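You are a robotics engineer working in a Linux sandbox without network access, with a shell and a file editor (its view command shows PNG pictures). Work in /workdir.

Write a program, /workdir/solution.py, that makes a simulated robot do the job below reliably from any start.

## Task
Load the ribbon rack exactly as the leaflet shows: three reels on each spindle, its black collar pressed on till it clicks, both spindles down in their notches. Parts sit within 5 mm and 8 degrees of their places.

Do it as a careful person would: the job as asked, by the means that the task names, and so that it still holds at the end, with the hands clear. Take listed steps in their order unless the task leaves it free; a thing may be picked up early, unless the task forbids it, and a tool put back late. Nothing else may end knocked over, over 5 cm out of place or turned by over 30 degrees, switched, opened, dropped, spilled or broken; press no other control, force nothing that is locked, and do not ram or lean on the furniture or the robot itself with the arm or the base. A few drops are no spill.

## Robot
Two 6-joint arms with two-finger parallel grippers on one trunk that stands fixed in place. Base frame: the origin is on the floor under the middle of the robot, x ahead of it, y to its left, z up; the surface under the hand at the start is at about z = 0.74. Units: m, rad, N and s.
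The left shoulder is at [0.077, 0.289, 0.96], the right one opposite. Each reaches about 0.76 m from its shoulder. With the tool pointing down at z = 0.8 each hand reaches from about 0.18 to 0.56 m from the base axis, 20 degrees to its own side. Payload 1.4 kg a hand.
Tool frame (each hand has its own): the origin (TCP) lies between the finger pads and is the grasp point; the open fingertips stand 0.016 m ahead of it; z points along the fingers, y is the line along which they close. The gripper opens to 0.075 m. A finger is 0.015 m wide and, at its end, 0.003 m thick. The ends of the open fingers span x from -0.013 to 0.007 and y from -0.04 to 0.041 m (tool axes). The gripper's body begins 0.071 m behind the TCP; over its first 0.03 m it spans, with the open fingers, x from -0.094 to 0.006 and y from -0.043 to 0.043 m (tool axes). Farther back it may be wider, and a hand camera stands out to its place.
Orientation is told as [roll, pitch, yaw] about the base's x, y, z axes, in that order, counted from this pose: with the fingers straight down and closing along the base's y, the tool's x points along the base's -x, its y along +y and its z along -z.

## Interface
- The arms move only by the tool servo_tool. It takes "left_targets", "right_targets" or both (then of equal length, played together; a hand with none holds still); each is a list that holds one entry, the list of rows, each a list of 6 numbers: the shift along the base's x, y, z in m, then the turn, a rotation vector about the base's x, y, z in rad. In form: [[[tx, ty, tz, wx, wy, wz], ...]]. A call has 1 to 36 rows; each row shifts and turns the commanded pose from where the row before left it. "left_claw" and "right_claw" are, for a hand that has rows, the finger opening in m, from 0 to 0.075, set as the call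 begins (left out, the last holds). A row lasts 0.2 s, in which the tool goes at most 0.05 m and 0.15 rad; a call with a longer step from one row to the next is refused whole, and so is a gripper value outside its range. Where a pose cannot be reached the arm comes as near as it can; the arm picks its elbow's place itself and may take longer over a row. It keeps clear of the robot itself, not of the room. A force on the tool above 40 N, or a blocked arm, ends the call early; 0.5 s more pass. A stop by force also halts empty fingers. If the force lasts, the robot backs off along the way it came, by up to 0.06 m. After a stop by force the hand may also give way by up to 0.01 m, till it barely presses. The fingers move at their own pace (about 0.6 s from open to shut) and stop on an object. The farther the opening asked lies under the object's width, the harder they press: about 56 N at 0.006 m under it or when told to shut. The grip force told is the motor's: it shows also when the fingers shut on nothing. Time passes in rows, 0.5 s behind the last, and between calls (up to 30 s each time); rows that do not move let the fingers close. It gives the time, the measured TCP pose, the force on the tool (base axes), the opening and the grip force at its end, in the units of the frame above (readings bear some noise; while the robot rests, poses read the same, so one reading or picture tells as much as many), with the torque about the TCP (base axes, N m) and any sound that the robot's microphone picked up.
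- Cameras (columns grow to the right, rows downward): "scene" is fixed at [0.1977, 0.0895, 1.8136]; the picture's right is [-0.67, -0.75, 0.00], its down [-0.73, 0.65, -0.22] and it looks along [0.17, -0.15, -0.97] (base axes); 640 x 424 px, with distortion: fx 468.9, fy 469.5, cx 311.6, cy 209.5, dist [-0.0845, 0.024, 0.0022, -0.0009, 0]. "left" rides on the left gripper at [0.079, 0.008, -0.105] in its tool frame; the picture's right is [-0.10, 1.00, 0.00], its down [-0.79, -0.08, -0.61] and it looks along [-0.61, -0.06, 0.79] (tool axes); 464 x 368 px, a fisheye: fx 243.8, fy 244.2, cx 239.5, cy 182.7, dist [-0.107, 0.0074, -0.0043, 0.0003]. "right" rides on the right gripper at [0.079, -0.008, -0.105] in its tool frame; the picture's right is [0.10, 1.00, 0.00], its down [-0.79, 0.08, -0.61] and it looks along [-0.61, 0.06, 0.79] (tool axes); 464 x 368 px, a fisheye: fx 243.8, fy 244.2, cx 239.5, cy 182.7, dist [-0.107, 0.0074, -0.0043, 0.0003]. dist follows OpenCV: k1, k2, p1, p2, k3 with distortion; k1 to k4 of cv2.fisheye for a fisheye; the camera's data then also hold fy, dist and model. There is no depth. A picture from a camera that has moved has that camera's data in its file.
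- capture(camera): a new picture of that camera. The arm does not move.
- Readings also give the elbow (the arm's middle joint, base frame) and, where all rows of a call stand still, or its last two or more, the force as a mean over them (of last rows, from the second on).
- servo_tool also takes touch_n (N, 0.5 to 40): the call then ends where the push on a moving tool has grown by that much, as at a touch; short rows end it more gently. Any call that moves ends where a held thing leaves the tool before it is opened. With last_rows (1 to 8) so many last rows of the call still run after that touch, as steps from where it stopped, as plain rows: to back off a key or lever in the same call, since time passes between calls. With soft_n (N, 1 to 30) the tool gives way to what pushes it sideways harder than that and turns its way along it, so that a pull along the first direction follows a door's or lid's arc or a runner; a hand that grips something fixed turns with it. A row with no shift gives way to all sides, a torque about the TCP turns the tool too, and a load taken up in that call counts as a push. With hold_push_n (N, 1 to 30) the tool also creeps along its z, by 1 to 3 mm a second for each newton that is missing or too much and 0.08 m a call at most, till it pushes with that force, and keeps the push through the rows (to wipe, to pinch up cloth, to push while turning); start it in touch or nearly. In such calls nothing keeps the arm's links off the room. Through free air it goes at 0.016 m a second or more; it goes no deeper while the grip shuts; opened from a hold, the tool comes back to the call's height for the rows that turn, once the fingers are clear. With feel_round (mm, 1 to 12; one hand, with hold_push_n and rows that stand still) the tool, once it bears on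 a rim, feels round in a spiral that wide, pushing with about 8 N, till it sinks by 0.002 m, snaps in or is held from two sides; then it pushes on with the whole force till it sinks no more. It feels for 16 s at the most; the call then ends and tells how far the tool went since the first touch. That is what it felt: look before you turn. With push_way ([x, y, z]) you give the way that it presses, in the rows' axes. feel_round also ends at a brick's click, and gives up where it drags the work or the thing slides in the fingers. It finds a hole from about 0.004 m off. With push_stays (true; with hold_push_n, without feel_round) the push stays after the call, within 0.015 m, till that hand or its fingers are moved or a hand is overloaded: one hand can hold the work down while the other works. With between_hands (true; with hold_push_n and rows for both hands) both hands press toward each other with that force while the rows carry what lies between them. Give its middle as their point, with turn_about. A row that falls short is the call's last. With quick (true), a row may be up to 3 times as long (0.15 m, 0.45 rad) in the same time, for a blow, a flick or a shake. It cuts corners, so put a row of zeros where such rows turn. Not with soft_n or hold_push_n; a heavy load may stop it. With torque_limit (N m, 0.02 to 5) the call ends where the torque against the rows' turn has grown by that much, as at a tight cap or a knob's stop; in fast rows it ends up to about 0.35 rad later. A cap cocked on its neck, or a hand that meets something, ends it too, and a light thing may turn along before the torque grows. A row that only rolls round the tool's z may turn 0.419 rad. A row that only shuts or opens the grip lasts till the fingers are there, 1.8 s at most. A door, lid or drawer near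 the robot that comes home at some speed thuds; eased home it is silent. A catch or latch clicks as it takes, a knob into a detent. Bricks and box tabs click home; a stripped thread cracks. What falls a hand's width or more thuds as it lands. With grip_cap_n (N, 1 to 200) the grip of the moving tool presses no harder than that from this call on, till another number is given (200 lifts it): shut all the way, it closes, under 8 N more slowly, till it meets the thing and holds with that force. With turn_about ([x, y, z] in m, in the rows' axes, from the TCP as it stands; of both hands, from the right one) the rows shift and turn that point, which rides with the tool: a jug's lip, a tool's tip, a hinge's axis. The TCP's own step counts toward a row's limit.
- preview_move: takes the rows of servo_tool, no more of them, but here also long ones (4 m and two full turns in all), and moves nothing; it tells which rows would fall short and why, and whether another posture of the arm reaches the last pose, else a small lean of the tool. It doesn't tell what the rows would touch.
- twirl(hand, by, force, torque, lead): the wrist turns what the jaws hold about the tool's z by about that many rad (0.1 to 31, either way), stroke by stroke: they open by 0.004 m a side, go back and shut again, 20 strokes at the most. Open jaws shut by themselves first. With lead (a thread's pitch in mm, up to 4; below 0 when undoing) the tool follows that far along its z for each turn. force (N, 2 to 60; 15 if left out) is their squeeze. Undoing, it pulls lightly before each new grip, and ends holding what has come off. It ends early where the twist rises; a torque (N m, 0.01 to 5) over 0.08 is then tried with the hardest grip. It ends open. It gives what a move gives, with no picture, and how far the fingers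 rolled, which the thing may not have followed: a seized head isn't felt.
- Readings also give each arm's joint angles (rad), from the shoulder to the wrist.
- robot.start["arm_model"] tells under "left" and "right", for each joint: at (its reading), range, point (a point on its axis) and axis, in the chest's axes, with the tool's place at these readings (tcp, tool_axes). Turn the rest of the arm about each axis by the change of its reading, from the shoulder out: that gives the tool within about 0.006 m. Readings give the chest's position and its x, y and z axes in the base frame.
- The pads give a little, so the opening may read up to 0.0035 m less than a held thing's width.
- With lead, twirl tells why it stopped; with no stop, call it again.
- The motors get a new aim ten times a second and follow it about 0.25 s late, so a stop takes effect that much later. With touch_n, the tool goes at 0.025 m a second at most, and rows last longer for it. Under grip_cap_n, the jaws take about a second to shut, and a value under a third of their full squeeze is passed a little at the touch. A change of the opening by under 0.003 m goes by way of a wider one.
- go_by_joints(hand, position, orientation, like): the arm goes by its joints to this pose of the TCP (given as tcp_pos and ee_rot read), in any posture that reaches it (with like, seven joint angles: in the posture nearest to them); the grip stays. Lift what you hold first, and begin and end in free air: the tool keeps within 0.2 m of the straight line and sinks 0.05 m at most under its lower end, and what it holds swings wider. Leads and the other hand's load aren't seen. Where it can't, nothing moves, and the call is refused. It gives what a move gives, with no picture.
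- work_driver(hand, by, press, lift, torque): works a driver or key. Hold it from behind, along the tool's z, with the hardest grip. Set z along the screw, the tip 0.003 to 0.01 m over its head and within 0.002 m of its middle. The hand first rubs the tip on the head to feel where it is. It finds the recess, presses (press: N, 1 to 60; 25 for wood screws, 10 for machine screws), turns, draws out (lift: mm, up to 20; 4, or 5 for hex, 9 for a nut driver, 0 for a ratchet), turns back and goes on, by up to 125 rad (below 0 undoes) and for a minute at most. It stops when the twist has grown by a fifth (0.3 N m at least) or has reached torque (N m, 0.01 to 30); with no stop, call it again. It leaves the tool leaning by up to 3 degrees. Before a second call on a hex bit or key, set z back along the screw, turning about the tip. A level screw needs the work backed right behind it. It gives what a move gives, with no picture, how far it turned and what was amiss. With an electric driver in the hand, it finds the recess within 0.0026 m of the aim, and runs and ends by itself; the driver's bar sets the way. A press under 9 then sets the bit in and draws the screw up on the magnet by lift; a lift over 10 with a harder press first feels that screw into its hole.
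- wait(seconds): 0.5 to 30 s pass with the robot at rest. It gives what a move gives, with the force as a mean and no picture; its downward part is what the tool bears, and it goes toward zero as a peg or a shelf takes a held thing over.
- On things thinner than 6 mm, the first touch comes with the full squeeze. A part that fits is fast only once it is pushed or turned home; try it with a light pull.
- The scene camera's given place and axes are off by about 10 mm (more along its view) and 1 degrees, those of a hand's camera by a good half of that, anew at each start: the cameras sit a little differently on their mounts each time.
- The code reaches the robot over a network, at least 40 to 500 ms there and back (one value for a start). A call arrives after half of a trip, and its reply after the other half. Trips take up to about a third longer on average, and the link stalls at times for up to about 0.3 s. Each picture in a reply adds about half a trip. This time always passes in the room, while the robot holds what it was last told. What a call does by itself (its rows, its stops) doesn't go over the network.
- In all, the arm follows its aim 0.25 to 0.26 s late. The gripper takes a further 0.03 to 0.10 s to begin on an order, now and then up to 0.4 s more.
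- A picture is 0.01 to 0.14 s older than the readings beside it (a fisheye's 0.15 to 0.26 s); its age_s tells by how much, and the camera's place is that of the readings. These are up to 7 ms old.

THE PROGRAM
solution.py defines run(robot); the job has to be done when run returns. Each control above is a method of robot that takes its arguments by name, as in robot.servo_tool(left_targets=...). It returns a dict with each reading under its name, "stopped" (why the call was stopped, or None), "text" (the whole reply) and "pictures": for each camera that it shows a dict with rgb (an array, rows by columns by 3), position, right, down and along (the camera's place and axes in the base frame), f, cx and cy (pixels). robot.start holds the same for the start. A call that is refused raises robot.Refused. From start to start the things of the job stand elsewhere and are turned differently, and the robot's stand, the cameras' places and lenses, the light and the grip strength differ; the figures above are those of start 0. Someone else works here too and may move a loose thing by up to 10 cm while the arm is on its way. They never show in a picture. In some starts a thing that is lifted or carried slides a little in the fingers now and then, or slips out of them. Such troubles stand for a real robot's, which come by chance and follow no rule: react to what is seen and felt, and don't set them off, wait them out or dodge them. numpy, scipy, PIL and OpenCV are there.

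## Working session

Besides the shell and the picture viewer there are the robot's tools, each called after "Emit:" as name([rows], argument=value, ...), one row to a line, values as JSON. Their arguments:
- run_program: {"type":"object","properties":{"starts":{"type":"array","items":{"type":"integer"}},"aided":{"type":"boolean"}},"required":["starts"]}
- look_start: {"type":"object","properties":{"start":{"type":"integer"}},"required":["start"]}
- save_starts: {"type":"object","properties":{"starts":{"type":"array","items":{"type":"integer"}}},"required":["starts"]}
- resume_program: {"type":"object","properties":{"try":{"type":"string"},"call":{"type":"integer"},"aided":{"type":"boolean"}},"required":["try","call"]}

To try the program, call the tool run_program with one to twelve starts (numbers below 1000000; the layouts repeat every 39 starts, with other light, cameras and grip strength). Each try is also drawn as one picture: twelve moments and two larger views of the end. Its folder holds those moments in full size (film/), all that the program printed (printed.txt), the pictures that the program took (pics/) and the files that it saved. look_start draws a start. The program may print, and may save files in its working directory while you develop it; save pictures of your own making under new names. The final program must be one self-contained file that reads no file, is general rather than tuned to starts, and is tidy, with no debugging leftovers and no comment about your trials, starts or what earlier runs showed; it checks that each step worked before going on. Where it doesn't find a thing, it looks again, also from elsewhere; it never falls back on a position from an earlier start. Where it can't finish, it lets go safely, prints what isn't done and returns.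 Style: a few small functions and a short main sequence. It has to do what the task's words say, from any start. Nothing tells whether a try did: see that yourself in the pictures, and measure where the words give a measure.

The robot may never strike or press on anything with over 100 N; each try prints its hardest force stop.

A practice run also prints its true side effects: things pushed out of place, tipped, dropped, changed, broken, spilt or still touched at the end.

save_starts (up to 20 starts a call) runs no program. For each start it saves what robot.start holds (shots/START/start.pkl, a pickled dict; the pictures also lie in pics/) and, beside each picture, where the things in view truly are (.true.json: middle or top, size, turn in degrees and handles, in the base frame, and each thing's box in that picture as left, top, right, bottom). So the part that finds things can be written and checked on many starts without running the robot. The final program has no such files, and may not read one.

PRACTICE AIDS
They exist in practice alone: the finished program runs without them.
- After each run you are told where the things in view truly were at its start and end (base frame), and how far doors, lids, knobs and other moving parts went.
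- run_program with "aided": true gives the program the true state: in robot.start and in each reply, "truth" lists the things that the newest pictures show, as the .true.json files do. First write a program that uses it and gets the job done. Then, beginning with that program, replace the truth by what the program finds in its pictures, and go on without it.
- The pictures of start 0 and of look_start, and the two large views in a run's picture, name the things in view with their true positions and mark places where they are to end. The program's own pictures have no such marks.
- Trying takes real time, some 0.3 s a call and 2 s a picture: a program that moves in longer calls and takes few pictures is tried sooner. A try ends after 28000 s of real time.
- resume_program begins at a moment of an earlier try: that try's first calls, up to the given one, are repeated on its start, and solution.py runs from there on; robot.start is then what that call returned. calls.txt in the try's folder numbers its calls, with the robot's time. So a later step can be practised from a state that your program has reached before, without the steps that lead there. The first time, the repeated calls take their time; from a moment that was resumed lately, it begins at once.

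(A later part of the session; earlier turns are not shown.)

View /workdir/view/m.png

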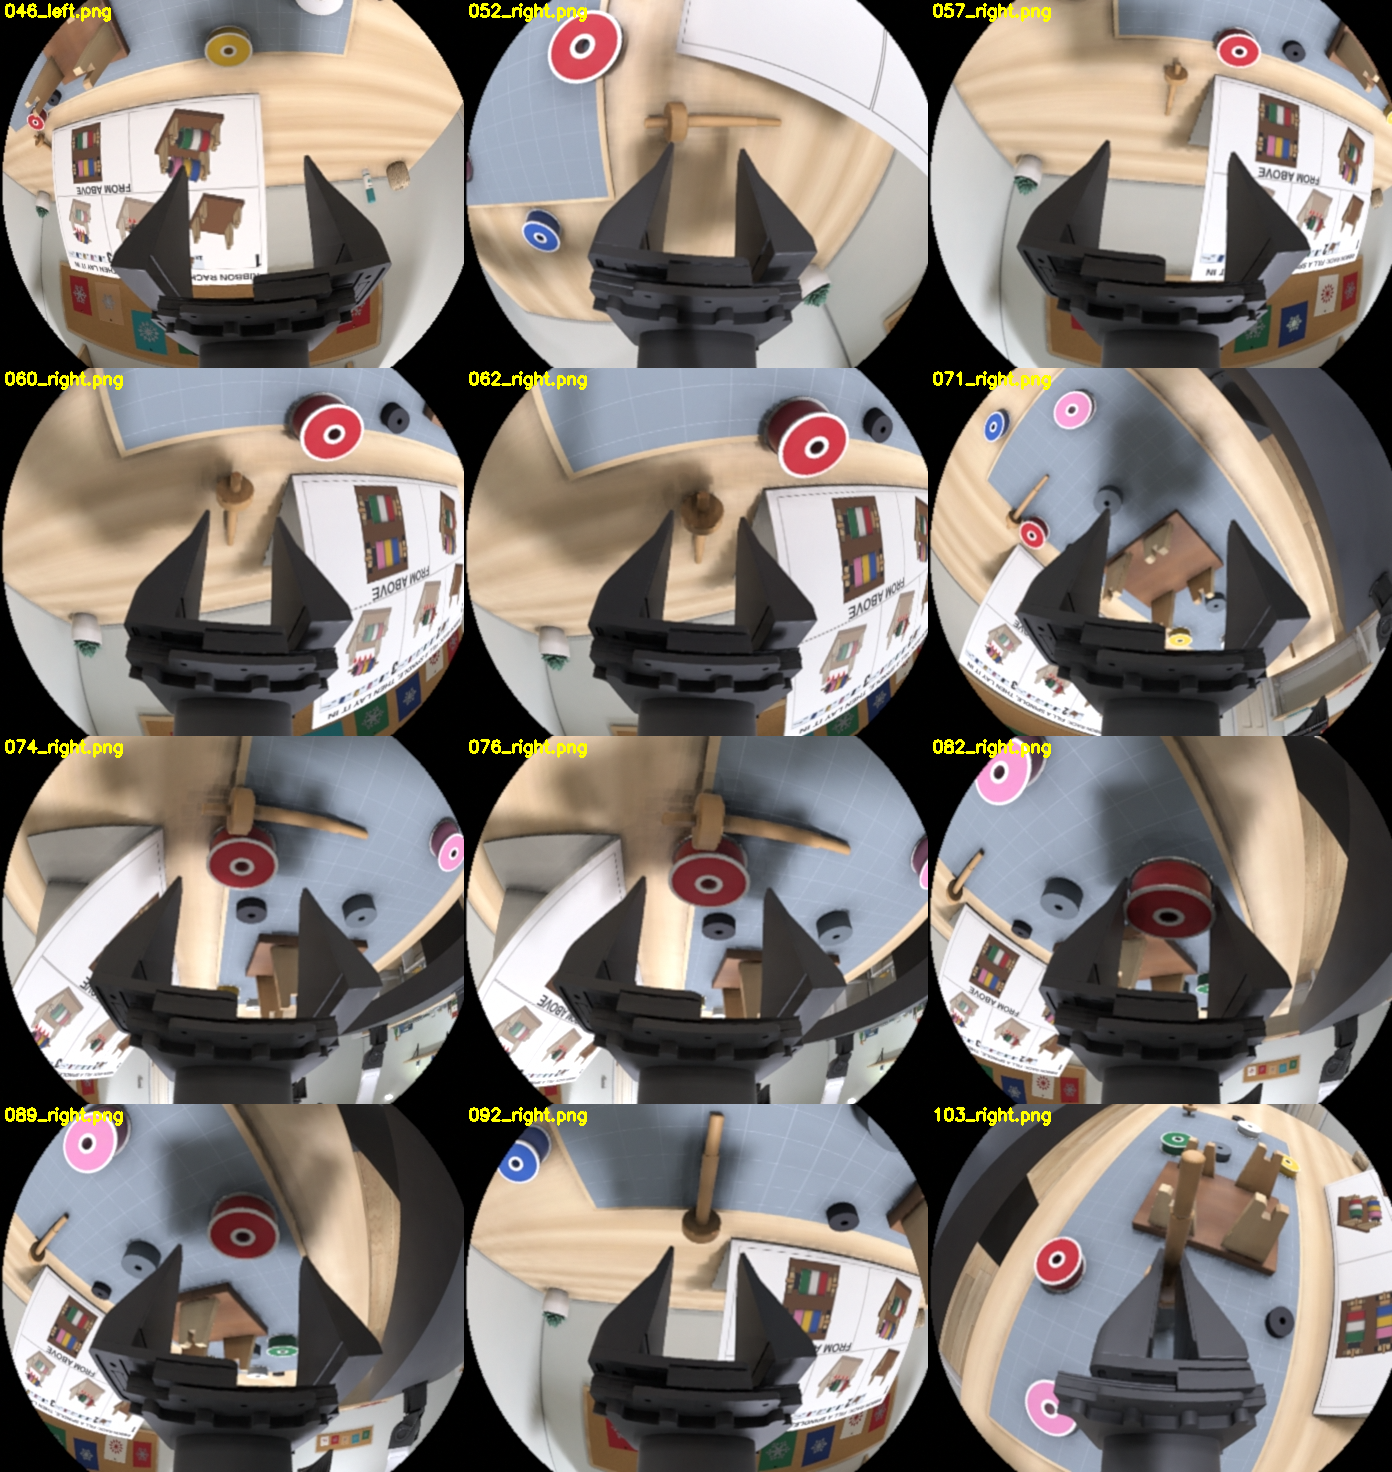

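Emit:
run_program(starts=[206,207,208,209,210,211,212])

```text
start 206: the program ran to its end; ended at 538 s after 333 calls; force stops 0; side effects: none; picture: runs/037_start206/film.png
truly, at the start (base frame, m): wooden spindle middle [0.488, 0.097, 0.813], turned -98.0 degrees; red ribbon reel middle [0.317, -0.163, 0.76], turned 123.0 degrees; white ribbon reel middle [0.279, 0.398, 0.756], turned -126.0 degrees; green ribbon reel middle [0.418, 0.352, 0.76], turned -21.0 degrees; wooden spindle middle [0.486, 0.172, 0.813], turned -155.0 degrees; blue ribbon reel middle [0.498, -0.242, 0.758], turned -93.0 degrees; yellow ribbon reel middle [0.33, 0.275, 0.76], turned -17.0 degrees; pink ribbon reel middle [0.195, -0.1, 0.76], turned 76.0 degrees; black collar middle [0.23, 0.079, 0.755], turned -175.0 degrees; black collar middle [0.389, -0.342, 0.746], turned 1.0 degrees; ribbon rack middle [0.36, 0.035, 0.796], turned -90.0 degrees; ribbon project board middle [0.34, 0.035, 0.754], turned -90.0 degrees
truly, at the end (base frame, m): wooden spindle middle [0.319, 0.034, 0.805], turned 0.0 degrees; red ribbon reel middle [0.319, 0.057, 0.804], turned 0.0 degrees; white ribbon reel middle [0.32, 0.033, 0.804], turned 0.0 degrees; green ribbon reel middle [0.319, 0.011, 0.804], turned 0.0 degrees; wooden spindle middle [0.4, 0.035, 0.831], turned 0.0 degrees; blue ribbon reel middle [0.4, 0.058, 0.83], turned -180.0 degrees; yellow ribbon reel middle [0.4, 0.035, 0.83], turned 180.0 degrees; pink ribbon reel middle [0.4, 0.013, 0.83], turned -180.0 degrees; black collar middle [0.319, -0.006, 0.805], turned 0.0 degrees; black collar middle [0.4, -0.005, 0.831], turned -180.0 degrees
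Setback: the white part is not where it was.

start 207: the program ran to its end; ended at 527 s after 295 calls; force stops 0; side effects: none; picture: runs/037_start207/film.png
truly, at the start (base frame, m): wooden spindle middle [0.243, 0.034, 0.813], turned -6.0 degrees; red ribbon reel middle [0.491, -0.202, 0.76], turned -14.0 degrees; white ribbon reel middle [0.429, 0.208, 0.76], turned 29.0 degrees; green ribbon reel middle [0.411, 0.301, 0.76], turned -95.0 degrees; wooden spindle middle [0.472, -0.32, 0.804], turned 69.0 degrees; blue ribbon reel middle [0.263, -0.21, 0.76], turned 143.0 degrees; yellow ribbon reel middle [0.398, 0.412, 0.751], turned 81.0 degrees; pink ribbon reel middle [0.359, -0.197, 0.76], turned 119.0 degrees; black collar middle [0.311, 0.272, 0.755], turned 24.0 degrees; black collar middle [0.343, -0.064, 0.755], turned 146.0 degrees; ribbon rack middle [0.41, 0.035, 0.796], turned -90.0 degrees; ribbon project board middle [0.39, 0.035, 0.754], turned -90.0 degrees; ribbon leaflet middle [0.657, 0.023, 0.873], turned -90.0 degrees
truly, at the end (base frame, m): wooden spindle middle [0.37, 0.035, 0.805], turned -180.0 degrees; red ribbon reel middle [0.37, 0.058, 0.804], turned -180.0 degrees; white ribbon reel middle [0.371, 0.035, 0.804], turned -180.0 degrees; green ribbon reel middle [0.37, 0.013, 0.804], turned 0.0 degrees; wooden spindle middle [0.45, 0.034, 0.831], turned 1.0 degrees; blue ribbon reel middle [0.45, 0.057, 0.83], turned 0.0 degrees; yellow ribbon reel middle [0.45, 0.034, 0.83], turned -180.0 degrees; pink ribbon reel middle [0.45, 0.011, 0.83], turned 0.0 degrees; black collar middle [0.45, -0.006, 0.831], turned -180.0 degrees; black collar middle [0.37, -0.005, 0.805], turned -180.0 degrees

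start 208: the program ran to its end; ended at 552 s after 376 calls; force stops 0; side effects: none; picture: runs/037_start208/film.png
truly, at the start (base frame, m): wooden spindle middle [0.331, -0.215, 0.813], turned -69.0 degrees; red ribbon reel middle [0.512, -0.216, 0.76], turned -16.0 degrees; white ribbon reel middle [0.261, -0.033, 0.76], turned 31.0 degrees; green ribbon reel middle [0.243, 0.092, 0.76], turned 176.0 degrees; wooden spindle middle [0.276, -0.158, 0.813], turned -177.0 degrees; blue ribbon reel middle [0.427, -0.246, 0.76], turned 12.0 degrees; yellow ribbon reel middle [0.546, -0.052, 0.759], turned -86.0 degrees; pink ribbon reel middle [0.419, -0.411, 0.759], turned 160.0 degrees; black collar middle [0.245, 0.208, 0.755], turned 55.0 degrees; black collar middle [0.521, -0.444, 0.746], turned -169.0 degrees; ribbon rack middle [0.41, -0.065, 0.796], turned -90.0 degrees; ribbon project board middle [0.39, -0.065, 0.754], turned -90.0 degrees; ribbon leaflet middle [0.707, -0.103, 0.873], turned -86.0 degrees
truly, at the end (base frame, m): wooden spindle middle [0.371, -0.066, 0.805], turned -180.0 degrees; red ribbon reel middle [0.371, -0.043, 0.804], turned -180.0 degrees; white ribbon reel middle [0.37, -0.066, 0.804], turned -180.0 degrees; green ribbon reel middle [0.371, -0.088, 0.804], turned 0.0 degrees; wooden spindle middle [0.45, -0.065, 0.831], turned 0.0 degrees; blue ribbon reel middle [0.45, -0.042, 0.83], turned 0.0 degrees; yellow ribbon reel middle [0.45, -0.066, 0.83], turned 0.0 degrees; pink ribbon reel middle [0.45, -0.088, 0.83], turned 0.0 degrees; black collar middle [0.45, -0.105, 0.831], turned 180.0 degrees; black collar middle [0.371, -0.106, 0.805], turned 0.0 degrees

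start 209: the program ran to its end; ended at 593 s after 336 calls; force stops 0; side effects: none; picture: runs/037_start209/film.png
truly, at the start (base frame, m): wooden spindle middle [0.41, -0.111, 0.813], turned -118.0 degrees; red ribbon reel middle [0.515, -0.174, 0.756], turned -101.0 degrees; white ribbon reel middle [0.475, 0.331, 0.76], turned 150.0 degrees; green ribbon reel middle [0.197, 0.372, 0.76], turned 80.0 degrees; wooden spindle middle [0.32, -0.014, 0.813], turned 61.0 degrees; blue ribbon reel middle [0.457, -0.288, 0.751], turned 33.0 degrees; yellow ribbon reel middle [0.478, 0.244, 0.76], turned 144.0 degrees; pink ribbon reel middle [0.283, -0.249, 0.76], turned 0.0 degrees; black collar middle [0.421, -0.055, 0.755], turned 173.0 degrees; black collar middle [0.184, -0.123, 0.753], turned -109.0 degrees; ribbon rack middle [0.36, 0.085, 0.796], turned -90.0 degrees; ribbon project board middle [0.34, 0.085, 0.754], turned -90.0 degrees; ribbon leaflet middle [0.646, 0.149, 0.873], turned -91.0 degrees
truly, at the end (base frame, m): wooden spindle middle [0.4, 0.084, 0.831], turned -1.0 degrees; red ribbon reel middle [0.32, 0.107, 0.804], turned 180.0 degrees; white ribbon reel middle [0.32, 0.083, 0.804], turned 0.0 degrees; green ribbon reel middle [0.32, 0.061, 0.804], turned 180.0 degrees; wooden spindle middle [0.32, 0.084, 0.805], turned 0.0 degrees; blue ribbon reel middle [0.4, 0.107, 0.83], turned 179.0 degrees; yellow ribbon reel middle [0.4, 0.084, 0.83], turned 179.0 degrees; pink ribbon reel middle [0.4, 0.061, 0.83], turned 179.0 degrees; black collar middle [0.32, 0.044, 0.805], turned 0.0 degrees; black collar middle [0.4, 0.044, 0.831], turned -1.0 degrees; ribbon rack middle [0.36, 0.085, 0.796], turned -90.0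 degrees; ribbon project board middle [0.34, 0.085, 0.754], turned -90.0 degrees

start 210: the program ran to its end; ended at 581 s after 340 calls; force stops 0; side effects: none; picture: runs/037_start210/film.png
truly, at the start (base frame, m): wooden spindle middle [0.301, 0.407, 0.804], turned -63.0 degrees; red ribbon reel middle [0.472, -0.17, 0.76], turned 35.0 degrees; white ribbon reel middle [0.216, 0.261, 0.76], turned -35.0 degrees; green ribbon reel middle [0.332, 0.237, 0.76], turned -71.0 degrees; wooden spindle middle [0.343, -0.162, 0.813], turned 105.0 degrees; blue ribbon reel middle [0.206, -0.258, 0.76], turned -174.0 degrees; yellow ribbon reel middle [0.47, 0.168, 0.76], turned -80.0 degrees; pink ribbon reel middle [0.336, -0.355, 0.751], turned 73.0 degrees; black collar middle [0.205, -0.069, 0.755], turned -11.0 degrees; black collar middle [0.466, -0.078, 0.755], turned 122.0 degrees; ribbon rack middle [0.36, 0.035, 0.796], turned -90.0 degrees; ribbon project board middle [0.34, 0.035, 0.754], turned -90.0 degrees; ribbon leaflet middle [0.669, 0.1, 0.873], turned -82.0 degrees
truly, at the end (base frame, m): wooden spindle middle [0.4, 0.035, 0.831], turned 0.0 degrees; red ribbon reel middle [0.32, 0.058, 0.804], turned 180.0 degrees; white ribbon reel middle [0.321, 0.036, 0.804], turned 180.0 degrees; green ribbon reel middle [0.32, 0.012, 0.804], turned 0.0 degrees; wooden spindle middle [0.32, 0.035, 0.805], turned 0.0 degrees; blue ribbon reel middle [0.4, 0.058, 0.83], turned 0.0 degrees; yellow ribbon reel middle [0.4, 0.034, 0.83], turned 0.0 degrees; pink ribbon reel middle [0.4, 0.012, 0.83], turned 180.0 degrees; black collar middle [0.4, -0.005, 0.831], turned 180.0 degrees; black collar middle [0.32, -0.005, 0.805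], turned 0.0 degrees

start 211: the program ran to its end; ended at 523 s after 363 calls; force stops 0; side effects: none; picture: runs/037_start211/film.png
truly, at the start (base frame, m): wooden spindle middle [0.3, -0.023, 0.813], turned -174.0 degrees; red ribbon reel middle [0.37, -0.447, 0.751], turned 155.0 degrees; white ribbon reel middle [0.41, 0.137, 0.76], turned -115.0 degrees; green ribbon reel middle [0.396, 0.266, 0.76], turned -107.0 degrees; wooden spindle middle [0.587, 0.063, 0.813], turned 165.0 degrees; blue ribbon reel middle [0.498, -0.342, 0.76], turned 179.0 degrees; yellow ribbon reel middle [0.518, 0.122, 0.76], turned 20.0 degrees; pink ribbon reel middle [0.332, -0.321, 0.76], turned -87.0 degrees; black collar middle [0.394, 0.063, 0.755], turned 93.0 degrees; black collar middle [0.419, -0.318, 0.755], turned -146.0 degrees; ribbon rack middle [0.46, -0.065, 0.796], turned -90.0 degrees; ribbon project board middle [0.44, -0.065, 0.754], turned -90.0 degrees
truly, at the end (base frame, m): wooden spindle middle [0.42, -0.065, 0.805], turned 0.0 degrees; red ribbon reel middle [0.42, -0.042, 0.804], turned 0.0 degrees; white ribbon reel middle [0.42, -0.066, 0.804], turned 0.0 degrees; green ribbon reel middle [0.42, -0.088, 0.804], turned -180.0 degrees; wooden spindle middle [0.5, -0.065, 0.831], turned 0.0 degrees; blue ribbon reel middle [0.5, -0.042, 0.83], turned 0.0 degrees; yellow ribbon reel middle [0.499, -0.065, 0.83], turned -180.0 degrees; pink ribbon reel middle [0.5, -0.088, 0.83], turned 180.0 degrees; black collar middle [0.499, -0.105, 0.831], turned 0.0 degrees; black collar middle [0.42, -0.105, 0.805], turned 0.0 degrees

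start 212: the program ran to its end; ended at 515 s after 323 calls; force stops 0; side effects: none; picture: runs/037_start212/film.png
truly, at the start (base frame, m): wooden spindle middle [0.359, 0.31, 0.813], turned -31.0 degrees; red ribbon reel middle [0.46, -0.044, 0.76], turned 54.0 degrees; white ribbon reel middle [0.247, 0.067, 0.76], turned 112.0 degrees; green ribbon reel middle [0.284, 0.252, 0.76], turned -136.0 degrees; wooden spindle middle [0.481, -0.134, 0.813], turned 42.0 degrees; blue ribbon reel middle [0.513, -0.308, 0.751], turned 42.0 degrees; yellow ribbon reel middle [0.539, 0.264, 0.76], turned -78.0 degrees; pink ribbon reel middle [0.411, -0.169, 0.76], turned 77.0 degrees; black collar middle [0.469, 0.391, 0.755], turned -34.0 degrees; black collar middle [0.553, -0.217, 0.751], turned -155.0 degrees; ribbon rack middle [0.41, 0.085, 0.796], turned -90.0 degrees; ribbon project board middle [0.39, 0.085, 0.754], turned -90.0 degrees
truly, at the end (base frame, m): wooden spindle middle [0.45, 0.085, 0.831], turned -180.0 degrees; red ribbon reel middle [0.371, 0.109, 0.804], turned 180.0 degrees; white ribbon reel middle [0.37, 0.086, 0.804], turned 180.0 degrees; green ribbon reel middle [0.37, 0.064, 0.804], turned 0.0 degrees; wooden spindle middle [0.37, 0.086, 0.805], turned 180.0 degrees; blue ribbon reel middle [0.45, 0.108, 0.83], turned -180.0 degrees; yellow ribbon reel middle [0.451, 0.084, 0.83], turned 0.0 degrees; pink ribbon reel middle [0.45, 0.062, 0.83], turned 0.0 degrees; black collar middle [0.45, 0.044, 0.831], turned -180.0 degrees; black collar middle [0.37, 0.046, 0.805], turned 0.0 degrees
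```

```bash
cd /workdir && md5sum solution.py runs/037_start212/solution.py runs/034_start175/solution.py && python3 -m py_compile solution.py && echo compiled; ls -d runs/03[4-7]_* | wc -l; for k in "not where it was" "lies otherwise" "not where it was\|lies otherwise" "cannot be left" "left the tool" "touched\|askew\|Giving up\|missed\|not in the fingers"; do echo "$k: $(grep -l "$k" runs/03[4-7]_*/printed.txt | wc -l) tries"; done; cat runs/03[4-7]_*/printed.txt | sed 's/the [a-z]* part/the X part/' | sort | uniq -c
```

```text
909956953c3d1014f07a1420a6850398  solution.py
909956953c3d1014f07a1420a6850398  runs/037_start212/solution.py
909956953c3d1014f07a1420a6850398  runs/034_start175/solution.py
compiled
39
not where it was: 16 tries
lies otherwise: 3 tries
not where it was\|lies otherwise: 17 tries
cannot be left: 2 tries
left the tool: 1 tries
touched\|askew\|Giving up\|missed\|not in the fingers: 0 tries
      2 Setback: the X part cannot be left there as it is held.
     22 Setback: the X part is not where it was.
      3 Setback: the X part lies otherwise than planned.
      1 Setback: the right arm was stopped: stopped in row 10 (right hand): the held thing left the tool; the commanded pose is now the measured one.
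```

View /workdir/runs/037_start209/film.png

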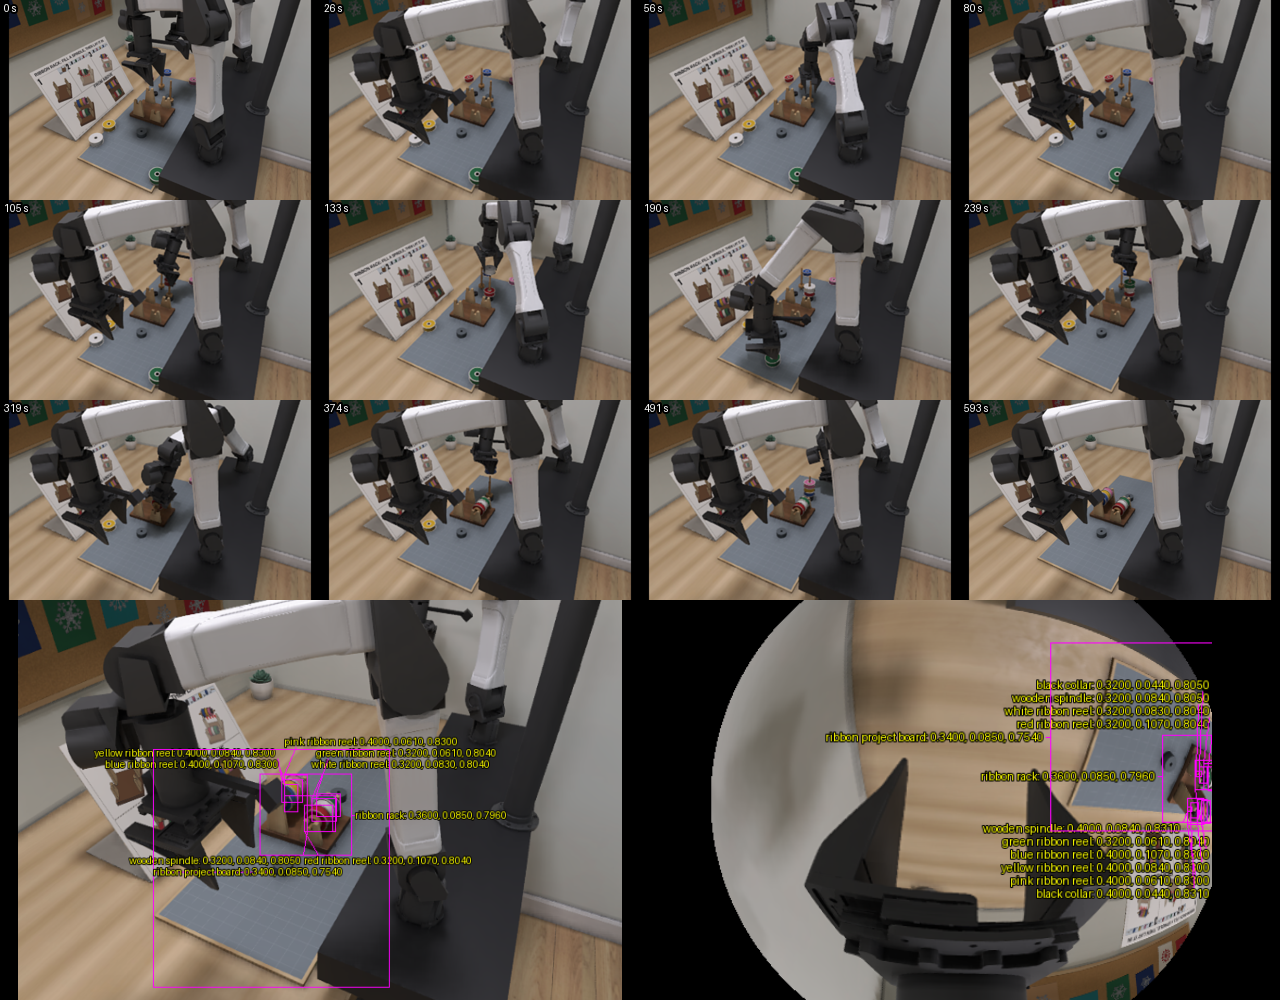

